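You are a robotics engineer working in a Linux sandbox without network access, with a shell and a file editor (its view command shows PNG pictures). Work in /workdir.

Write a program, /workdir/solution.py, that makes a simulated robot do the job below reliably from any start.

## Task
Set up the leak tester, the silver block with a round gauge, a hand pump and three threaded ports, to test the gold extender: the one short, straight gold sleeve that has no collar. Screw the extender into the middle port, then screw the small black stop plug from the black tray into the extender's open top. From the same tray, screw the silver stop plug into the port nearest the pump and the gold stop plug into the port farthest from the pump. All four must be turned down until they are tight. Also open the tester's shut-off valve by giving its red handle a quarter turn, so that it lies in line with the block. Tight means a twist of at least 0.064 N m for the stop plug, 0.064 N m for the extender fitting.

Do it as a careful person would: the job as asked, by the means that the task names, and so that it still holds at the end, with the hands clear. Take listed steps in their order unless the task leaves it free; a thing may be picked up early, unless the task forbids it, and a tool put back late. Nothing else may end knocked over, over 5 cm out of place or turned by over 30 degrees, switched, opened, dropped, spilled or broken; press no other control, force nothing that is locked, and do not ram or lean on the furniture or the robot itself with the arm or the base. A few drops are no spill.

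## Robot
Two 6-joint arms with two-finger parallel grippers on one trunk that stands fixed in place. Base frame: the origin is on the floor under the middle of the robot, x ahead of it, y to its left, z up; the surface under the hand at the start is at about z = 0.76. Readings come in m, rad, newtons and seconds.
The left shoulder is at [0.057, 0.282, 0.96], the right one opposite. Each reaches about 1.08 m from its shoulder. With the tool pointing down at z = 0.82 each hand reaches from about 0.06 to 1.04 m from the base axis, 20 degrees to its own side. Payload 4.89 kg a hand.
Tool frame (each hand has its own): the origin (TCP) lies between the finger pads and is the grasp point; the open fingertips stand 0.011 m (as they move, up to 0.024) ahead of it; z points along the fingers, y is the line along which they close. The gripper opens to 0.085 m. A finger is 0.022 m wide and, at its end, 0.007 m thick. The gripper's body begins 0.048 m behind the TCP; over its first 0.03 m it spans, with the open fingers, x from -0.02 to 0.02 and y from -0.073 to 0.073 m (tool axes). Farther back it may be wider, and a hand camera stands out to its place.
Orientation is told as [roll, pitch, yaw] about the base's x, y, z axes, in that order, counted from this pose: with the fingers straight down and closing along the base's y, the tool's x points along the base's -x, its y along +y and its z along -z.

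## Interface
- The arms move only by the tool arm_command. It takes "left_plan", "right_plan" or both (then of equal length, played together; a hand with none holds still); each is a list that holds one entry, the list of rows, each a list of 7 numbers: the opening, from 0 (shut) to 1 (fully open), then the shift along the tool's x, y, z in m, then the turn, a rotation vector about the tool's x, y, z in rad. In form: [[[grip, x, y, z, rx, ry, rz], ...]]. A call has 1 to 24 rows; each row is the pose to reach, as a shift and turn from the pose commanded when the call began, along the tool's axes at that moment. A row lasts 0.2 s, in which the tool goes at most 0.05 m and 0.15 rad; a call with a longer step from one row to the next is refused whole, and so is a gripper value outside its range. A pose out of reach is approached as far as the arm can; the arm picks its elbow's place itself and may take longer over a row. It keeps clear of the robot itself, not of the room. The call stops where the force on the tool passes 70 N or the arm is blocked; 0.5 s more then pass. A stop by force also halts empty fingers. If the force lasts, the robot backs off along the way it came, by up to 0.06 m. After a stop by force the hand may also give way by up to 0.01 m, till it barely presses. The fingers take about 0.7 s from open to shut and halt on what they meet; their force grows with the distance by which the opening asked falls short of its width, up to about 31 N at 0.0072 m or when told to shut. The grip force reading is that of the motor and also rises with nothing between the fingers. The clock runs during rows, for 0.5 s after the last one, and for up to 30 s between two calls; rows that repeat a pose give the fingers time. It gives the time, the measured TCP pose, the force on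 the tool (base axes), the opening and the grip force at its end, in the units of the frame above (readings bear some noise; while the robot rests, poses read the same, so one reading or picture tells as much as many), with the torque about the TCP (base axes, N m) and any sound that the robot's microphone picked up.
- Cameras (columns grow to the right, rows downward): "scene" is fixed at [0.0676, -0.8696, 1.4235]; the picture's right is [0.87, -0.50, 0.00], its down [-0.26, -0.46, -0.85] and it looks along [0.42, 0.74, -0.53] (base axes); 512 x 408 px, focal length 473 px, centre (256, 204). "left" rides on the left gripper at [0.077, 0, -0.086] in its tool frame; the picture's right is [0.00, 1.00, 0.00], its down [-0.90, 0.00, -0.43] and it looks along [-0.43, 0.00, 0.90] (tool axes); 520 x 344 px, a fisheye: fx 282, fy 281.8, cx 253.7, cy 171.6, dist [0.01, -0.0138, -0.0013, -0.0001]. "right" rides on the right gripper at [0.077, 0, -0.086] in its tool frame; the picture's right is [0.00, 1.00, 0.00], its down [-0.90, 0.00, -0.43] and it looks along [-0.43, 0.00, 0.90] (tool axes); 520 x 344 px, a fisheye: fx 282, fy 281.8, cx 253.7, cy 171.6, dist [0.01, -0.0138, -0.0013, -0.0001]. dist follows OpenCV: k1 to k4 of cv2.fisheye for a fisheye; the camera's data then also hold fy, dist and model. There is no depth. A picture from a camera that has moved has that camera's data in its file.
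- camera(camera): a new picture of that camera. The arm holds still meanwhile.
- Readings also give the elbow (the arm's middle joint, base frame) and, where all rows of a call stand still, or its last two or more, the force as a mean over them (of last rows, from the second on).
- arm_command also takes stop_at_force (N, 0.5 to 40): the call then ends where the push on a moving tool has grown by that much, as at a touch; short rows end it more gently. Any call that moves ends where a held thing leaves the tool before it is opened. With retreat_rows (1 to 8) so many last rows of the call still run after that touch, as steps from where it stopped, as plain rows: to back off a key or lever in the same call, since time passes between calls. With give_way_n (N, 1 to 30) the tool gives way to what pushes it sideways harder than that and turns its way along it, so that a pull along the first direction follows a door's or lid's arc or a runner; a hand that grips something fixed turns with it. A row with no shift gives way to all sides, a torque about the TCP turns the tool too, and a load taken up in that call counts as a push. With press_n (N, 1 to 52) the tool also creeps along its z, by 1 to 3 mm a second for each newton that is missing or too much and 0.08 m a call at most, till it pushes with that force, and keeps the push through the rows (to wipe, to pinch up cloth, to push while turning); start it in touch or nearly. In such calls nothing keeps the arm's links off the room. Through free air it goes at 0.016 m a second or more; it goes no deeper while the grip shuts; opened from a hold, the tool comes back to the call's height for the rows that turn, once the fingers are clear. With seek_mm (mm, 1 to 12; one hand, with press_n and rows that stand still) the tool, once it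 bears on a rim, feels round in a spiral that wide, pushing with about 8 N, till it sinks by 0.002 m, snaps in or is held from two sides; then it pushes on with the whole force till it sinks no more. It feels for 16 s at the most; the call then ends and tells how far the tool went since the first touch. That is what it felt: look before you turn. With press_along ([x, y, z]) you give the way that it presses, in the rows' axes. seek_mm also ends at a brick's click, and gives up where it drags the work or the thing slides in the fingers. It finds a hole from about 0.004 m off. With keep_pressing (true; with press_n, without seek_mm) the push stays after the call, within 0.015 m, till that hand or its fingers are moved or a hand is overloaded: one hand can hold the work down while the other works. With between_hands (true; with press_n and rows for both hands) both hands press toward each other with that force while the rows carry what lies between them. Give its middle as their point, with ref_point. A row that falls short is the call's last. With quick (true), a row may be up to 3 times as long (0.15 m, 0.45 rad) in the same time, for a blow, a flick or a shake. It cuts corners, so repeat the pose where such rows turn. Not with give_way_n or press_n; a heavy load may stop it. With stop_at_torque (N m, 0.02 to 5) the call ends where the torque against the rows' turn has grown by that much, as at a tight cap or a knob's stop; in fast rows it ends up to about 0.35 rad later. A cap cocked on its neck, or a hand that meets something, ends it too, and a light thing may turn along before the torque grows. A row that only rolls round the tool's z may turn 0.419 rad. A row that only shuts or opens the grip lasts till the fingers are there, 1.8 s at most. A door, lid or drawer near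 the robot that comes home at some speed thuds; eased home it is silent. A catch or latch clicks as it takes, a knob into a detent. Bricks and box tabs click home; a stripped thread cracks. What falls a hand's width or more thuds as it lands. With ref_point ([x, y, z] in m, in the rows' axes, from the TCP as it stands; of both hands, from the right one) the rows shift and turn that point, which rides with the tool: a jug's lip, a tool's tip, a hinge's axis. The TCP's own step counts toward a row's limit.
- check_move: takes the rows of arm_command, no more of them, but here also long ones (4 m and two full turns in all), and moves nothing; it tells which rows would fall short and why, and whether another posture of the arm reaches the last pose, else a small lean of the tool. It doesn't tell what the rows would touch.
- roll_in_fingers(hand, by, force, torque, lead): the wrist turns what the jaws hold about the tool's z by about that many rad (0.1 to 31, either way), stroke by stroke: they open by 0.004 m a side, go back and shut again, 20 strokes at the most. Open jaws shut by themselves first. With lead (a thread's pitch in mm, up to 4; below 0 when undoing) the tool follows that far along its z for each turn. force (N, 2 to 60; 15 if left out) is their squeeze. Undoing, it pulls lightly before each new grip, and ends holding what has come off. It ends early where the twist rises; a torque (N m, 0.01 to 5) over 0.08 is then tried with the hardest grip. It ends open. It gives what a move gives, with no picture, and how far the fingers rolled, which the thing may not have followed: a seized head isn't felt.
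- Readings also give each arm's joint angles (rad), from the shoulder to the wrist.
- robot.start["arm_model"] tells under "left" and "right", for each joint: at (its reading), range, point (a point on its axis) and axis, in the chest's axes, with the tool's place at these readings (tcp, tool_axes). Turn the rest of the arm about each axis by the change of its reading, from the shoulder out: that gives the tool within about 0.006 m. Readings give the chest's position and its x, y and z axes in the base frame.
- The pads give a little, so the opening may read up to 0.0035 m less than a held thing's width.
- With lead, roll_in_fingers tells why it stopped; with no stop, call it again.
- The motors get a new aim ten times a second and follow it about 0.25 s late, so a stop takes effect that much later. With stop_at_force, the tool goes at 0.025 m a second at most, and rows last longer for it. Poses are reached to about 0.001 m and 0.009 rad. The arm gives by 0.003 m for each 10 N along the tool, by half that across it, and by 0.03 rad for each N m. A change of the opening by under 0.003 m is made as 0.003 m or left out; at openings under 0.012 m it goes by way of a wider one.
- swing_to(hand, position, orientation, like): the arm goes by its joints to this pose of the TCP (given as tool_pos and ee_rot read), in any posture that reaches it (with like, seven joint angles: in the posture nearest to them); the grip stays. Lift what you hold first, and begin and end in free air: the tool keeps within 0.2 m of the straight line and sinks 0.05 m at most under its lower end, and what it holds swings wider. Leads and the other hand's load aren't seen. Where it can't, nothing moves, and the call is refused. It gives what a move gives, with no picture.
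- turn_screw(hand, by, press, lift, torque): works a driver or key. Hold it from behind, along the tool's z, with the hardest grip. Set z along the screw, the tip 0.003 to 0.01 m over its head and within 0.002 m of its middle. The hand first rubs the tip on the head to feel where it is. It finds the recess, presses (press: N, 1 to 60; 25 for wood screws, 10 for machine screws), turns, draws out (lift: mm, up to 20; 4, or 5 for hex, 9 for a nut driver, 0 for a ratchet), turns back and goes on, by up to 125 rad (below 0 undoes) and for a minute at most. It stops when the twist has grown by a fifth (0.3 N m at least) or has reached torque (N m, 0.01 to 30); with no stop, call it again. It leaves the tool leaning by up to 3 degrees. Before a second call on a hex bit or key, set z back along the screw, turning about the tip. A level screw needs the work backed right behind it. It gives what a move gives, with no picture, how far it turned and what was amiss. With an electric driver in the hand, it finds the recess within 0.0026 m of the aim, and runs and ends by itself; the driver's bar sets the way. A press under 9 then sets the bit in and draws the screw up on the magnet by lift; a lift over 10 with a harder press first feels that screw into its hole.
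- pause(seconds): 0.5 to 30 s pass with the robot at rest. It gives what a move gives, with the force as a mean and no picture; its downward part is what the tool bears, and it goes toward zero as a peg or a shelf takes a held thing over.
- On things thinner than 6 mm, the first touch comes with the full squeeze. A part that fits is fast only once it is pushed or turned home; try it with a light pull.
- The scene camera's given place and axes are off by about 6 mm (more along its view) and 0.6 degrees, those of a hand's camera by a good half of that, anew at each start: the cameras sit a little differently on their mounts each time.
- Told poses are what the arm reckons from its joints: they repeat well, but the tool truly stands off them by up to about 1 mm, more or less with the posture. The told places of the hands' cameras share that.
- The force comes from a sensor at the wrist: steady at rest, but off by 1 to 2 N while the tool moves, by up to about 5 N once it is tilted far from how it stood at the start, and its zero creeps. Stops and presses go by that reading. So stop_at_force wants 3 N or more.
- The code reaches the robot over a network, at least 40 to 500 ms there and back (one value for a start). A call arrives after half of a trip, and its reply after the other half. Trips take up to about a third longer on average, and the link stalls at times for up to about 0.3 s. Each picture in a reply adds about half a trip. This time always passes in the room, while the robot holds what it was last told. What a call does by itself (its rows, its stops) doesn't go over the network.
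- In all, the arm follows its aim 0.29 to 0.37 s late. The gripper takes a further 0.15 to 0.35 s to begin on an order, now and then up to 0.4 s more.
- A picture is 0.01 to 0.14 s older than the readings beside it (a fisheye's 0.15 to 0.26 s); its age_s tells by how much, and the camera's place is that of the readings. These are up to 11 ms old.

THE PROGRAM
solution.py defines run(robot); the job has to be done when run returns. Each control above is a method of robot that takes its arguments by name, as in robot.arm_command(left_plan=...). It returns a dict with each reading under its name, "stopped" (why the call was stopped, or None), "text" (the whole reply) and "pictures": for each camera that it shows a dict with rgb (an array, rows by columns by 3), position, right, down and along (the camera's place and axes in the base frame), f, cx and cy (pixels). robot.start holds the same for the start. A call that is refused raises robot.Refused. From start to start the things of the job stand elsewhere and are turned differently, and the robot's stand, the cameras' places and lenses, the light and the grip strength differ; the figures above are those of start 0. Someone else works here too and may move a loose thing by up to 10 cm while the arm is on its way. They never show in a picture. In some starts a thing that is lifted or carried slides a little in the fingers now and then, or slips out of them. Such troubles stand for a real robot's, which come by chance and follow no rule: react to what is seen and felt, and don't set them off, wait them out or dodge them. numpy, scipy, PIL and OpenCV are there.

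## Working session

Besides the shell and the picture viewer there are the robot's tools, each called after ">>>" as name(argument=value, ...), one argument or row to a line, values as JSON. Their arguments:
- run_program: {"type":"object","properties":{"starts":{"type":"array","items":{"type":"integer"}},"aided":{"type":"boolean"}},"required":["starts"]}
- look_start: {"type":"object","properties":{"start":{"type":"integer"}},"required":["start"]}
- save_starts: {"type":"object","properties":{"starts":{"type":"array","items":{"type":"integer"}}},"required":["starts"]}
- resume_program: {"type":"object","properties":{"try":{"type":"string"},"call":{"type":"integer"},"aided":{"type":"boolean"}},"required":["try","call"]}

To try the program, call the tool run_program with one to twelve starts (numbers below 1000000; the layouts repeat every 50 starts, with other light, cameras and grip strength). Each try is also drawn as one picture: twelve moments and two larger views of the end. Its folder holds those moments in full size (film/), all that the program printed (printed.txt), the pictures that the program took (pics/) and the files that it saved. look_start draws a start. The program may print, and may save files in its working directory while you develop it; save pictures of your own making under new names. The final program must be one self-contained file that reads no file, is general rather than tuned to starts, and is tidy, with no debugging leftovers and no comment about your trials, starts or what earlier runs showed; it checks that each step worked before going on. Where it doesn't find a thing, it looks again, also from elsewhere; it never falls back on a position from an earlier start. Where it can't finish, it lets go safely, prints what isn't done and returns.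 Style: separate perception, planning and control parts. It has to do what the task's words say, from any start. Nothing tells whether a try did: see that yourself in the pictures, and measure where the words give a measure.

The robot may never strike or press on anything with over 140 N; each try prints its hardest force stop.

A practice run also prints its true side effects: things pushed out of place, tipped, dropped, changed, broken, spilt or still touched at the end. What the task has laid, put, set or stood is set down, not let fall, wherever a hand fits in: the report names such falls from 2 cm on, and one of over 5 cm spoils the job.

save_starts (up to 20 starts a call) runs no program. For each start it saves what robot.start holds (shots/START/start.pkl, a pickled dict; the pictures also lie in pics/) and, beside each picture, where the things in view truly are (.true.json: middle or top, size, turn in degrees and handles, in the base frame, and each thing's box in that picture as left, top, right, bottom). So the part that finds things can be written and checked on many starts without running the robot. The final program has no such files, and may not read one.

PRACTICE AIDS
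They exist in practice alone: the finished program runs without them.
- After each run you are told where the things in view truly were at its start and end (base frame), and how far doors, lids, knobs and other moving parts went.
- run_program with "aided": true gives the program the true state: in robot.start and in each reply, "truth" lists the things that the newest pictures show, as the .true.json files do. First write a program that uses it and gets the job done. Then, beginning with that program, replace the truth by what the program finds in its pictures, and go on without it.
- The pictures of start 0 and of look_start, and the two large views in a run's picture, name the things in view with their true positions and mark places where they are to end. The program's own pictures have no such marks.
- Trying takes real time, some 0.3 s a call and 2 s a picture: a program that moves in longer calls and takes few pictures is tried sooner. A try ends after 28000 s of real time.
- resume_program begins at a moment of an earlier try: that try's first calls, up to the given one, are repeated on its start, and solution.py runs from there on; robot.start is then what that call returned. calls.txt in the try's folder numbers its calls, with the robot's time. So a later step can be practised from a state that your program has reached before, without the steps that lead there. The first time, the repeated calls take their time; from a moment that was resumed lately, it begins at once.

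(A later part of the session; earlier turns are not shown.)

>>> run_program(
  starts=[1,9,20,2,6,11,15,25],
  aided=true,
)

```text
start 1: the program ran to its end; ended at 780 s after 320 calls; force stops 0; side effects: none; picture: runs/014_start1/film.png
truly, at the start (base frame, m): second test port middle [0.545, 0.155, 0.796], turned -90.0 degrees; extender fitting middle [0.523, -0.272, 0.77], turned 70.0 degrees; first test port middle [0.545, 0.201, 0.796], turned -90.0 degrees; third test port middle [0.545, 0.109, 0.796], turned -90.0 degrees; shut-off valve middle [0.583, 0.235, 0.809], turned to 90.0 degrees (shut 0.0, open 90.0); air pump plunger middle [0.583, 0.273, 0.92], slid to -0.0 (shut 0.0, open 0.05); elbow fitting swivel middle [0.566, -0.154, 0.769], turned to -0.0 degrees (shut 0.0, open 360.0); elbow fitting swivel middle [0.566, -0.174, 0.769], turned to -0.0 degrees (shut 0.0, open 360.0); elbow fitting middle [0.581, -0.156, 0.769], turned -90.0 degrees; elbow fitting middle [0.581, -0.175, 0.769], turned -90.0 degrees; elbow fitting swivel middle [0.568, -0.194, 0.769], turned to -0.0 degrees (shut 0.0, open 360.0); poly bag middle [0.569, -0.118, 0.77], turned -90.0 degrees; elbow fitting middle [0.583, -0.195, 0.769], turned -88.0 degrees; elbow fitting swivel middle [0.604, -0.152, 0.769], turned to -0.0 degrees (shut 0.0, open 360.0); elbow fitting swivel middle [0.604, -0.171, 0.769], turned to 0.0 degrees (shut 0.0, open 360.0); elbow fitting middle [0.619, -0.152, 0.77], turned -45.0 degrees
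truly, at the end (base frame, m): second test port middle [0.545, 0.155, 0.796], turned -90.0 degrees; extender fitting middle [0.545, 0.155, 0.806], turned 82.0 degrees; first test port middle [0.545, 0.201, 0.796], turned -90.0 degrees; third test port middle [0.545, 0.109, 0.796], turned -90.0 degrees; shut-off valve middle [0.583, 0.235, 0.809], turned to 4.2 degrees (shut 0.0, open 90.0); zip bag middle [0.567, -0.542, 0.766], turned -91.0 degrees; zip bag middle [0.588, -0.58, 0.765], turned -90.0 degrees; zip bag middle [0.606, -0.559, 0.77], turned -94.0 degrees; fitting collar middle [0.553, -0.443, 0.776], turned -90.0 degrees; zip bag middle [0.583, -0.606, 0.764], turned -90.0 degrees; zip bag middle [0.587, -0.496, 0.764], turned -90.0 degrees; barbed fitting middle [0.553, -0.443, 0.771], turned -90.0 degrees; zip bag middle [0.607, -0.542, 0.766], turned -90.0 degrees; used elbow fitting swivel middle [0.553, 0.706, 0.773], turned to -0.0 degrees (shut 0.0, open 360.0); fitting collar middle [0.545, -0.415, 0.774], turned -18.0 degrees; radiator middle [0.575, 0.444, 0.778], turned -87.0 degrees
truly, parts that move: shut-off valve turns from 0 (shut) to 90 (open) degrees: 90 at the start, 4.2 to 90 on the way, 4.2 at the end; air pump plunger slides from 0 (shut) to 50 (open) mm: -0 at the start, -0 to -0 on the way, -0 at the end; elbow fitting swivel turns from 0 (shut) to 360 (open) degrees: -0 at the start, -0 to -0 on the way, -0 at the end; elbow fitting swivel turns from 0 (shut) to 360 (open) degrees: -0 at the start, -0 to -0 on the way, -0 at the end; elbow fitting swivel turns from 0 (shut) to 360 (open) degrees: -0 at the start, -0 to -0 on the way, -0 at the end; elbow fitting swivel turns from 0 (shut) to 360 (open) degrees: -0 at the start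, -0 to -0 on the way, -0 at the end; elbow fitting swivel turns from 0 (shut) to 360 (open) degrees: 0 at the start, 0 to 0 on the way, 0 at the end; vent button slides from 0 (shut) to 3 (open) mm: -0 at the start, -0 to -0 on the way, -0 at the end
[5] Done: find the leak tester.
[39] Trouble: the gold extender was no longer where it had been seen.
[101] Done: screw the extender into the middle port.
[183] Done: screw the black plug into the extender.
[245] Done: screw the silver plug in near the pump.
[306] Done: screw the gold plug in far from the pump.
[318] Done: open the shut-off valve.

start 9: the program ran to its end; ended at 783 s after 346 calls; force stops 0; side effects: none; picture: runs/014_start9/film.png
truly, at the start (base frame, m): second test port middle [0.795, 0.155, 0.796], turned -90.0 degrees; extender fitting middle [0.807, -0.307, 0.77], turned 127.0 degrees; first test port middle [0.795, 0.201, 0.796], turned -90.0 degrees; third test port middle [0.795, 0.109, 0.796], turned -90.0 degrees; shut-off valve middle [0.833, 0.235, 0.809], turned to 90.0 degrees (shut 0.0, open 90.0); air pump plunger middle [0.833, 0.273, 0.92], slid to -0.0 (shut 0.0, open 0.05); elbow fitting swivel middle [0.816, -0.174, 0.769], turned to -0.0 degrees (shut 0.0, open 360.0); elbow fitting swivel middle [0.818, -0.194, 0.769], turned to -0.0 degrees (shut 0.0, open 360.0); stop plug middle [0.647, 0.011, 0.769], turned -37.0 degrees; elbow fitting swivel middle [0.816, -0.154, 0.769], turned to -0.0 degrees (shut 0.0, open 360.0); elbow fitting middle [0.831, -0.175, 0.769], turned -90.0 degrees; elbow fitting middle [0.833, -0.195, 0.769], turned -88.0 degrees; elbow fitting middle [0.831, -0.156, 0.769], turned -90.0 degrees; poly bag middle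 [0.819, -0.118, 0.77], turned -90.0 degrees; stop plug middle [0.645, 0.09, 0.769], turned -9.0 degrees; fitting collar middle [0.796, -0.364, 0.774], turned 74.0 degrees
truly, at the end (base frame, m): second test port middle [0.795, 0.155, 0.796], turned -90.0 degrees; extender fitting middle [0.795, 0.155, 0.806], turned 150.0 degrees; first test port middle [0.795, 0.201, 0.796], turned -90.0 degrees; third test port middle [0.795, 0.109, 0.796], turned -90.0 degrees; shut-off valve middle [0.833, 0.235, 0.809], turned to 0.1 degrees (shut 0.0, open 90.0)
truly, parts that move: shut-off valve turns from 0 (shut) to 90 (open) degrees: 90 at the start, 0.1 to 90 on the way, 0.1 at the end; air pump plunger slides from 0 (shut) to 50 (open) mm: -0 at the start, -0 to -0 on the way, -0 at the end; elbow fitting swivel turns from 0 (shut) to 360 (open) degrees: -0 at the start, -0 to -0 on the way, -0 at the end; elbow fitting swivel turns from 0 (shut) to 360 (open) degrees: -0 at the start, -0 to -0 on the way, -0 at the end; elbow fitting swivel turns from 0 (shut) to 360 (open) degrees: -0 at the start, -0 to -0 on the way, -0 at the end; vent button slides from 0 (shut) to 3 (open) mm: -0 at the start, -0 to -0 on the way, -0 at the end; elbow fitting swivel turns from 0 (shut) to 360 (open) degrees: -0 at the start, -0 to -0 on the way, -0 at the end; elbow fitting swivel turns from 0 (shut) to 360 (open) degrees: 0 at the start, 0 to 0 on the way, 0 at the end
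[5] Done: find the leak tester.
[129] Done: screw the extender into the middle port.
[201] Done: screw the black plug into the extender.
[270] Done: screw the silver plug in near the pump.
[332] Done: screw the gold plug in far from the pump.
[344] Done: open the shut-off valve.

start 20: the program ran to its end; ended at 765 s after 390 calls; force stops 0; side effects: none; picture: runs/014_start20/film.png
truly, at the start (base frame, m): second test port middle [0.745, 0.105, 0.796], turned -90.0 degrees; extender fitting middle [0.733, -0.248, 0.77], turned -43.0 degrees; first test port middle [0.745, 0.151, 0.796], turned -90.0 degrees; third test port middle [0.745, 0.059, 0.796], turned -90.0 degrees; shut-off valve middle [0.783, 0.185, 0.809], turned to 90.0 degrees (shut 0.0, open 90.0); air pump plunger middle [0.783, 0.223, 0.92], slid to -0.0 (shut 0.0, open 0.05); stop plug middle [0.597, -0.039, 0.769], turned -37.0 degrees; plug tray middle [0.6, 0.0, 0.767], turned -90.0 degrees; stop plug middle [0.579, 0.02, 0.769], turned -72.0 degrees; stop plug middle [0.595, 0.04, 0.769], turned -9.0 degrees; elbow fitting swivel middle [0.766, -0.204, 0.769], turned to -0.0 degrees (shut 0.0, open 360.0); poly bag middle [0.78, -0.118, 0.769], turned -90.0 degrees; elbow fitting swivel middle [0.766, -0.224, 0.769], turned to -0.0 degrees (shut 0.0, open 360.0); poly bag middle [0.769, -0.168, 0.77], turned -90.0 degrees; elbow fitting swivel middle [0.768, -0.244, 0.769], turned to -0.0 degrees (shut 0.0, open 360.0); radiator middle [0.775, 0.394, 0.778], turned -87.0 degrees
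truly, at the end (base frame, m): second test port middle [0.745, 0.105, 0.796], turned -90.0 degrees; extender fitting middle [0.745, 0.105, 0.806], turned -20.0 degrees; first test port middle [0.745, 0.151, 0.796], turned -90.0 degrees; third test port middle [0.745, 0.059, 0.796], turned -90.0 degrees; shut-off valve middle [0.783, 0.185, 0.809], turned to 0.2 degrees (shut 0.0, open 90.0)
truly, parts that move: shut-off valve turns from 0 (shut) to 90 (open) degrees: 90 at the start, 0.2 to 90 on the way, 0.2 at the end; air pump plunger slides from 0 (shut) to 50 (open) mm: -0 at the start, -0 to -0 on the way, -0 at the end; elbow fitting swivel turns from 0 (shut) to 360 (open) degrees: -0 at the start, -0 to -0 on the way, -0 at the end; elbow fitting swivel turns from 0 (shut) to 360 (open) degrees: -0 at the start, -0 to -0 on the way, -0 at the end; elbow fitting swivel turns from 0 (shut) to 360 (open) degrees: -0 at the start, -0 to -0 on the way, -0 at the end; vent button slides from 0 (shut) to 3 (open) mm: -0 at the start, -0 to -0 on the way, -0 at the end; elbow fitting swivel turns from 0 (shut) to 360 (open) degrees: -0 at the start, -0 to -0 on the way, -0 at the end; elbow fitting swivel turns from 0 (shut) to 360 (open) degrees: 0 at the start, 0 to 0 on the way, 0 at the end
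[5] Done: find the leak tester.
[89] Done: screw the extender into the middle port.
[204] Done: screw the black plug into the extender.
[280] Done: screw the silver plug in near the pump.
[376] Done: screw the gold plug in far from the pump.
[388] Done: open the shut-off valve.

start 2: the program ran to its end; ended at 193 s after 90 calls; force stops 0; side effects: none; picture: runs/014_start2/film.png
truly, at the start (base frame, m): second test port middle [0.495, 0.155, 0.796], turned -90.0 degrees; extender fitting middle [0.516, -0.246, 0.77], turned -122.0 degrees; first test port middle [0.495, 0.201, 0.796], turned -90.0 degrees; third test port middle [0.495, 0.109, 0.796], turned -90.0 degrees; shut-off valve middle [0.533, 0.235, 0.809], turned to 90.0 degrees (shut 0.0, open 90.0); reservoir cap middle [0.73, 0.445, 0.946], turned -90.0 degrees; bottle cap middle [0.79, 0.33, 0.943], turned -80.0 degrees; flow wheel middle [0.725, 0.545, 0.814], turned to 0.0 degrees (shut 0.0, open 360.0); air pump plunger middle [0.533, 0.273, 0.92], slid to -0.0 (shut 0.0, open 0.05); radiator fan middle [0.802, 0.6, 0.85], turned to 0.0 degrees (shut 0.0, open 360.0); radiator middle [0.525, 0.444, 0.778], turned -87.0 degrees; fan switch middle [0.684, 0.718, 0.834], turned to -24.0 degrees (shut -24.0, open 24.0); cleaning cloth middle [0.584, 0.603, 0.763], its own corners [[0.518, 0.669, 0.761], [0.518, 0.663, 0.763], [0.522, 0.664, 0.764], [0.525, 0.667, 0.766]], 26% lying open; bottle cap middle [0.77, 0.235, 0.943], turned -102.0 degrees; elbow fitting swivel middle [0.554, -0.152, 0.769], turned to -0.0 degrees (shut 0.0, open 360.0); elbow fitting middle [0.569, -0.152, 0.77], turned -45.0 degrees
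truly, at the end (base frame, m): second test port middle [0.495, 0.155, 0.796], turned -90.0 degrees; extender fitting middle [0.516, -0.246, 0.77], turned -122.0 degrees; first test port middle [0.495, 0.201, 0.796], turned -90.0 degrees; third test port middle [0.495, 0.109, 0.796], turned -90.0 degrees; shut-off valve middle [0.533, 0.235, 0.809], turned to 90.0 degrees (shut 0.0, open 90.0); zip bag middle [0.517, -0.542, 0.766], turned -91.0 degrees; zip bag middle [0.538, -0.58, 0.765], turned -90.0 degrees; zip bag middle [0.556, -0.559, 0.77], turned -94.0 degrees; zip bag middle [0.533, -0.606, 0.764], turned -90.0 degrees; fitting collar middle [0.503, -0.443, 0.776], turned -90.0 degrees; zip bag middle [0.537, -0.496, 0.764], turned -90.0 degrees; zip bag middle [0.557, -0.542, 0.766], turned -90.0 degrees; barbed fitting middle [0.503, -0.443, 0.771], turned -90.0 degrees; radiator middle [0.525, 0.444, 0.778], turned -87.0 degrees; fitting collar middle [0.495, -0.415, 0.774], turned -18.0 degrees; used elbow fitting middle [0.518, 0.707, 0.772], turned -84.0 degrees
truly, parts that move: shut-off valve turns from 0 (shut) to 90 (open) degrees: 90 at the start, 90 to 90 on the way, 90 at the end; flow wheel turns from 0 (shut) to 360 (open) degrees: 0 at the start, 0 to 0 on the way, 0 at the end; air pump plunger slides from 0 (shut) to 50 (open) mm: -0 at the start, -0 to -0 on the way, -0 at the end; radiator fan turns from 0 (shut) to 360 (open) degrees: 0 at the start, 0 to 0 on the way, 0 at the end; fan switch turns from -24 (shut) to 24 (open) degrees: -24 at the start, -24 to -24 on the way, -24 at the end; elbow fitting swivel turns from 0 (shut) to 360 (open) degrees: -0 at the start, -0 to -0 on the way, -0 at the end; vent button slides from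 0 (shut) to 3 (open) mm: -0 at the start, -0 to -0 on the way, -0 at the end; used elbow fitting swivel turns from 0 (shut) to 360 (open) degrees: -0 at the start, -0 to -0 on the way, -0 at the end
[5] Done: find the leak tester.
[23] Trouble: the left arm fell short of a pose.
[40] Trouble: the left arm fell short of a pose.
[58] Trouble: the left arm fell short of a pose.
[75] Trouble: the left arm fell short of a pose.
[78] Trouble: the left arm fell short of a pose.
[88] Trouble: the left arm fell short of a pose.
[88] Not done: screw the extender into the middle port.
[88] Not done: screw the black plug into the extender.
[88] Not done: screw the silver plug in near the pump.
[88] Not done: screw the gold plug in far from the pump.
[88] Not done: open the shut-off valve.
[90] Trouble: the left arm fell short of a pose.

start 6: the program ran to its end; ended at 567 s after 271 calls; force stops 0; side effects: none; picture: runs/014_start6/film.png
truly, at the start (base frame, m): second test port middle [0.545, 0.205, 0.796], turned -90.0 degrees; extender fitting middle [0.5, -0.085, 0.77], turned -78.0 degrees; first test port middle [0.545, 0.251, 0.796], turned -90.0 degrees; third test port middle [0.545, 0.159, 0.796], turned -90.0 degrees; shut-off valve middle [0.583, 0.285, 0.809], turned to 90.0 degrees (shut 0.0, open 90.0); air pump plunger middle [0.583, 0.323, 0.92], slid to -0.0 (shut 0.0, open 0.05); reservoir cap middle [0.78, 0.495, 0.946], turned -90.0 degrees; elbow fitting middle [0.619, -0.121, 0.77], turned -67.0 degrees; elbow fitting middle [0.62, -0.102, 0.77], turned -45.0 degrees; elbow fitting swivel middle [0.604, -0.121, 0.769], turned to 0.0 degrees (shut 0.0, open 360.0); elbow fitting middle [0.625, -0.142, 0.77], turned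 -56.0 degrees; elbow fitting swivel middle [0.604, -0.102, 0.769], turned to -0.0 degrees (shut 0.0, open 360.0); elbow fitting swivel middle [0.609, -0.141, 0.769], turned to 0.0 degrees (shut 0.0, open 360.0); elbow fitting middle [0.581, -0.125, 0.769], turned -90.0 degrees; elbow fitting middle [0.581, -0.106, 0.769], turned -90.0 degrees; poly bag middle [0.619, -0.064, 0.772], turned -91.0 degrees
truly, at the end (base frame, m): second test port middle [0.545, 0.205, 0.796], turned -90.0 degrees; extender fitting middle [0.545, 0.205, 0.806], turned -61.0 degrees; first test port middle [0.545, 0.251, 0.796], turned -90.0 degrees; third test port middle [0.545, 0.159, 0.796], turned -90.0 degrees; shut-off valve middle [0.583, 0.285, 0.809], turned to -0.0 degrees (shut 0.0, open 90.0); air pump plunger middle [0.583, 0.323, 0.92], slid to -0.0 (shut 0.0, open 0.05); zip bag middle [0.567, -0.492, 0.766], turned -91.0 degrees; zip bag middle [0.588, -0.53, 0.765], turned -90.0 degrees; radiator middle [0.575, 0.494, 0.778], turned -87.0 degrees; zip bag middle [0.583, -0.556, 0.764], turned -90.0 degrees; zip bag middle [0.606, -0.509, 0.77], turned -94.0 degrees; zip bag middle [0.607, -0.492, 0.766], turned -90.0 degrees; zip bag middle [0.587, -0.446, 0.764], turned -90.0 degrees; fitting collar middle [0.553, -0.393, 0.776], turned -90.0 degrees; barbed fitting middle [0.553, -0.393, 0.771], turned -90.0 degrees; used elbow fitting swivel middle [0.553, 0.756, 0.773], turned to -0.0 degrees (shut 0.0, open 360.0)
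truly, parts that move: shut-off valve turns from 0 (shut) to 90 (open) degrees: 90 at the start, -0 to 90 on the way, -0 at the end; air pump plunger slides from 0 (shut) to 50 (open) mm: -0 at the start, -0 to -0 on the way, -0 at the end; elbow fitting swivel turns from 0 (shut) to 360 (open) degrees: 0 at the start, 0 to 0 on the way, 0 at the end; elbow fitting swivel turns from 0 (shut) to 360 (open) degrees: -0 at the start, -0 to -0 on the way, -0 at the end; elbow fitting swivel turns from 0 (shut) to 360 (open) degrees: 0 at the start, 0 to 0 on the way, 0 at the end; vent button slides from 0 (shut) to 3 (open) mm: -0 at the start, -0 to -0 on the way, -0 at the end; used elbow fitting swivel turns from 0 (shut) to 360 (open) degrees: -0 at the start, -0 to -0 on the way, -0 at the end; elbow fitting swivel turns from 0 (shut) to 360 (open) degrees: -0 at the start, -0 to -0 on the way, -0 at the end
[5] Done: find the leak tester.
[38] Trouble: the gold extender was no longer where it had been seen.
[95] Done: screw the extender into the middle port.
[159] Done: screw the black plug into the extender.
[212] Done: screw the silver plug in near the pump.
[257] Done: screw the gold plug in far from the pump.
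[269] Done: open the shut-off valve.

start 11: the program ran to its end; ended at 584 s after 261 calls; force stops 0; side effects: none; picture: runs/014_start11/film.png
truly, at the start (base frame, m): second test port middle [0.545, 0.205, 0.796], turned -90.0 degrees; extender fitting middle [0.508, -0.256, 0.77], turned 29.0 degrees; first test port middle [0.545, 0.251, 0.796], turned -90.0 degrees; third test port middle [0.545, 0.159, 0.796], turned -90.0 degrees; shut-off valve middle [0.583, 0.285, 0.809], turned to 90.0 degrees (shut 0.0, open 90.0); air pump plunger middle [0.583, 0.323, 0.92], slid to -0.0 (shut 0.0, open 0.05); reservoir cap middle [0.78, 0.495, 0.946], turned -90.0 degrees; bottle cap middle [0.84, 0.38, 0.943], turned -80.0 degrees; bottle cap middle [0.82, 0.285, 0.943], turned -102.0 degrees; funnel middle [0.705, 0.345, 0.822], turned -90.0 degrees; radiator middle [0.575, 0.494, 0.778], turned -87.0 degrees; coolant bottle middle [0.84, 0.38, 0.854], turned -80.0 degrees; distilled water bottle middle [0.82, 0.285, 0.854], turned -102.0 degrees; vent button middle [0.59, 0.157, 0.792], slid to -0.0 (shut 0.0, open 0.003); flow wheel middle [0.775, 0.595, 0.814], turned to 0.0 degrees (shut 0.0, open 360.0); poly bag middle [0.581, -0.018, 0.769], turned -90.0 degrees
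truly, at the end (base frame, m): second test port middle [0.545, 0.205, 0.796], turned -90.0 degrees; extender fitting middle [0.545, 0.205, 0.806], turned 52.0 degrees; first test port middle [0.545, 0.251, 0.796], turned -90.0 degrees; third test port middle [0.545, 0.159, 0.796], turned -90.0 degrees; shut-off valve middle [0.583, 0.285, 0.809], turned to -0.0 degrees (shut 0.0, open 90.0); air pump plunger middle [0.583, 0.323, 0.92], slid to -0.0 (shut 0.0, open 0.05); zip bag middle [0.567, -0.492, 0.766], turned -91.0 degrees; zip bag middle [0.588, -0.53, 0.765], turned -90.0 degrees; radiator middle [0.575, 0.494, 0.778], turned -87.0 degrees; zip bag middle [0.583, -0.556, 0.764], turned -90.0 degrees; zip bag middle [0.606, -0.509, 0.77], turned -94.0 degrees; zip bag middle [0.607, -0.492, 0.766], turned -90.0 degrees; zip bag middle [0.587, -0.446, 0.764], turned -90.0 degrees; fitting collar middle [0.553, -0.393, 0.776], turned -90.0 degrees; barbed fitting middle [0.553, -0.393, 0.771], turned -90.0 degrees; used elbow fitting swivel middle [0.553, 0.756, 0.773], turned to -0.0 degrees (shut 0.0, open 360.0)
truly, parts that move: shut-off valve turns from 0 (shut) to 90 (open) degrees: 90 at the start, -0 to 90 on the way, -0 at the end; air pump plunger slides from 0 (shut) to 50 (open) mm: -0 at the start, -0 to -0 on the way, -0 at the end; vent button slides from 0 (shut) to 3 (open) mm: -0 at the start, -0 to -0 on the way, -0 at the end; flow wheel turns from 0 (shut) to 360 (open) degrees: 0 at the start, 0 to 0 on the way, 0 at the end; used elbow fitting swivel turns from 0 (shut) to 360 (open) degrees: -0 at the start, -0 to -0 on the way, -0 at the end; elbow fitting swivel turns from 0 (shut) to 360 (open) degrees: -0 at the start, -0 to -0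 on the way, -0 at the end; elbow fitting swivel turns from 0 (shut) to 360 (open) degrees: -0 at the start, -0 to -0 on the way, -0 at the end; elbow fitting swivel turns from 0 (shut) to 360 (open) degrees: -0 at the start, -0 to -0 on the way, -0 at the end
[5] Done: find the leak tester.
[83] Done: screw the extender into the middle port.
[149] Done: screw the black plug into the extender.
[196] Done: screw the silver plug in near the pump.
[247] Done: screw the gold plug in far from the pump.
[259] Done: open the shut-off valve.

start 15: the program ran to its end; ended at 684 s after 336 calls; force stops 0; side effects: none; picture: runs/014_start15/film.png
truly, at the start (base frame, m): second test port middle [0.495, 0.155, 0.796], turned -90.0 degrees; extender fitting middle [0.665, -0.101, 0.77], turned -6.0 degrees; first test port middle [0.495, 0.201, 0.796], turned -90.0 degrees; third test port middle [0.495, 0.109, 0.796], turned -90.0 degrees; shut-off valve middle [0.533, 0.235, 0.809], turned to 90.0 degrees (shut 0.0, open 90.0); air pump plunger middle [0.533, 0.273, 0.92], slid to -0.0 (shut 0.0, open 0.05); reservoir cap middle [0.73, 0.445, 0.946], turned -90.0 degrees; bottle cap middle [0.79, 0.33, 0.943], turned -80.0 degrees; radiator middle [0.525, 0.445, 0.778], turned -87.0 degrees; elbow fitting middle [0.57, -0.152, 0.77], turned -45.0 degrees; elbow fitting swivel middle [0.554, -0.152, 0.769], turned to -0.0 degrees (shut 0.0, open 360.0); poly bag middle [0.569, -0.114, 0.772], turned -91.0 degrees; elbow fitting middle [0.57, -0.171, 0.77], turned -67.0 degrees; elbow fitting middle [0.531, -0.155, 0.769], turned -90.0 degrees; elbow fitting swivel middle [0.554, -0.171, 0.769], turned to 0.0 degrees (shut 0.0, open 360.0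); elbow fitting swivel middle [0.516, -0.154, 0.769], turned to -0.0 degrees (shut 0.0, open 360.0)
truly, at the end (base frame, m): second test port middle [0.495, 0.155, 0.796], turned -90.0 degrees; extender fitting middle [0.495, 0.155, 0.806], turned 18.0 degrees; first test port middle [0.495, 0.201, 0.796], turned -90.0 degrees; third test port middle [0.495, 0.109, 0.796], turned -90.0 degrees; shut-off valve middle [0.533, 0.235, 0.809], turned to 0.7 degrees (shut 0.0, open 90.0); zip bag middle [0.517, -0.542, 0.766], turned -91.0 degrees; zip bag middle [0.538, -0.58, 0.765], turned -90.0 degrees; zip bag middle [0.556, -0.559, 0.77], turned -94.0 degrees; zip bag middle [0.534, -0.606, 0.764], turned -90.0 degrees; fitting collar middle [0.503, -0.443, 0.776], turned -90.0 degrees; zip bag middle [0.537, -0.496, 0.764], turned -90.0 degrees; zip bag middle [0.557, -0.541, 0.766], turned -90.0 degrees; barbed fitting middle [0.503, -0.443, 0.771], turned -90.0 degrees; radiator middle [0.525, 0.445, 0.778], turned -87.0 degrees; used elbow fitting swivel middle [0.503, 0.706, 0.773], turned to -0.0 degrees (shut 0.0, open 360.0); fitting collar middle [0.495, -0.415, 0.774], turned -18.0 degrees
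truly, parts that move: shut-off valve turns from 0 (shut) to 90 (open) degrees: 90 at the start, 0.7 to 90 on the way, 0.7 at the end; air pump plunger slides from 0 (shut) to 50 (open) mm: -0 at the start, -0 to -0 on the way, -0 at the end; elbow fitting swivel turns from 0 (shut) to 360 (open) degrees: -0 at the start, -0 to -0 on the way, -0 at the end; elbow fitting swivel turns from 0 (shut) to 360 (open) degrees: 0 at the start, 0 to 0 on the way, 0 at the end; elbow fitting swivel turns from 0 (shut) to 360 (open) degrees: -0 at the start, -0 to -0 on the way, -0 at the end; vent button slides from 0 (shut) to 3 (open) mm: -0 at the start, -0 to -0 on the way, -0 at the end; used elbow fitting swivel turns from 0 (shut) to 360 (open) degrees: -0 at the start, -0 to -0 on the way, -0 at the end; elbow fitting swivel turns from 0 (shut) to 360 (open) degrees: -0 at the start, -0 to -0 on the way, -0 at the end
[5] Done: find the leak tester.
[97] Done: screw the extender into the middle port.
[176] Done: screw the black plug into the extender.
[254] Done: screw the silver plug in near the pump.
[322] Done: screw the gold plug in far from the pump.
[334] Done: open the shut-off valve.

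start 25: the program ran to its end; ended at 592 s after 310 calls; force stops 0; side effects: extender tipped; picture: runs/014_start25/film.png
truly, at the start (base frame, m): second test port middle [0.645, 0.305, 0.796], turned -90.0 degrees; extender fitting middle [0.613, -0.352, 0.77], turned 100.0 degrees; first test port middle [0.645, 0.351, 0.796], turned -90.0 degrees; third test port middle [0.645, 0.259, 0.796], turned -90.0 degrees; shut-off valve middle [0.683, 0.385, 0.809], turned to 90.0 degrees (shut 0.0, open 90.0); elbow fitting swivel middle [0.666, -0.004, 0.769], turned to -0.0 degrees (shut 0.0, open 360.0); poly bag middle [0.669, 0.032, 0.77], turned -90.0 degrees; poly bag middle [0.681, 0.082, 0.769], turned -90.0 degrees; elbow fitting swivel middle [0.666, -0.024, 0.769], turned to -0.0 degrees (shut 0.0, open 360.0); air pump plunger middle [0.683, 0.423, 0.92], slid to -0.0 (shut 0.0, open 0.05); elbow fitting middle [0.681, -0.006, 0.769], turned -90.0 degrees; elbow fitting swivel middle [0.668, -0.044, 0.769], turned to -0.0 degrees (shut 0.0, open 360.0); elbow fitting middle [0.681, -0.025, 0.769], turned -90.0 degrees; elbow fitting middle [0.683, -0.045, 0.769], turned -88.0 degrees; elbow fitting swivel middle [0.704, -0.002, 0.769], turned to -0.0 degrees (shut 0.0, open 360.0); stop plug middle [0.497, 0.161, 0.769], turned -37.0 degrees
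truly, at the end (base frame, m): second test port middle [0.645, 0.305, 0.796], turned -90.0 degrees; extender fitting middle [0.56, -0.323, 0.769], turned 91.0 degrees; first test port middle [0.645, 0.351, 0.796], turned -90.0 degrees; third test port middle [0.645, 0.259, 0.796], turned -90.0 degrees; shut-off valve middle [0.683, 0.385, 0.809], turned to 90.0 degrees (shut 0.0, open 90.0); air pump plunger middle [0.683, 0.423, 0.92], slid to -0.0 (shut 0.0, open 0.05); radiator middle [0.675, 0.594, 0.778], turned -87.0 degrees; zip bag middle [0.688, -0.43, 0.765], turned -90.0 degrees; zip bag middle [0.683, -0.456, 0.764], turned -90.0 degrees; zip bag middle [0.667, -0.392, 0.766], turned -91.0 degrees; pressure needle middle [0.678, 0.321, 0.834], turned to -0.0 degrees (shut 0.0, open 265.0); zip bag middle [0.706, -0.409, 0.77], turned -94.0 degrees; stop plug middle [0.495, 0.24, 0.769], turned -9.0 degrees; zip bag middle [0.707, -0.392, 0.766], turned -90.0 degrees
truly, parts that move: shut-off valve turns from 0 (shut) to 90 (open) degrees: 90 at the start, 90 to 90 on the way, 90 at the end; elbow fitting swivel turns from 0 (shut) to 360 (open) degrees: -0 at the start, -0 to -0 on the way, -0 at the end; elbow fitting swivel turns from 0 (shut) to 360 (open) degrees: -0 at the start, -0 to -0 on the way, -0 at the end; air pump plunger slides from 0 (shut) to 50 (open) mm: -0 at the start, -0 to -0 on the way, -0 at the end; elbow fitting swivel turns from 0 (shut) to 360 (open) degrees: -0 at the start, -0 to -0 on the way, -0 at the end; elbow fitting swivel turns from 0 (shut) to 360 (open) degrees: -0 at the start, -0 to -0 on the way, -0 at the end; vent button slides from 0 (shut) to 3 (open) mm: -0 at the start, -0 to -0 on the way, -0 at the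 end; elbow fitting swivel turns from 0 (shut) to 360 (open) degrees: -0 at the start, -0 to -0 on the way, -0 at the end
[7] Done: find the leak tester.
[45] Trouble: the gold extender slipped out of the fingers.
[120] Trouble: the gold extender was not found.
[192] Trouble: the gold extender was not found.
[262] Trouble: the gold extender was not found.
[308] Trouble: the left arm fell short of a pose.
[310] Trouble: the left arm fell short of a pose.
[310] Not done: screw the extender into the middle port.
[310] Not done: screw the black plug into the extender.
[310] Not done: screw the silver plug in near the pump.
[310] Not done: screw the gold plug in far from the pump.
[310] Not done: open the shut-off valve.
```

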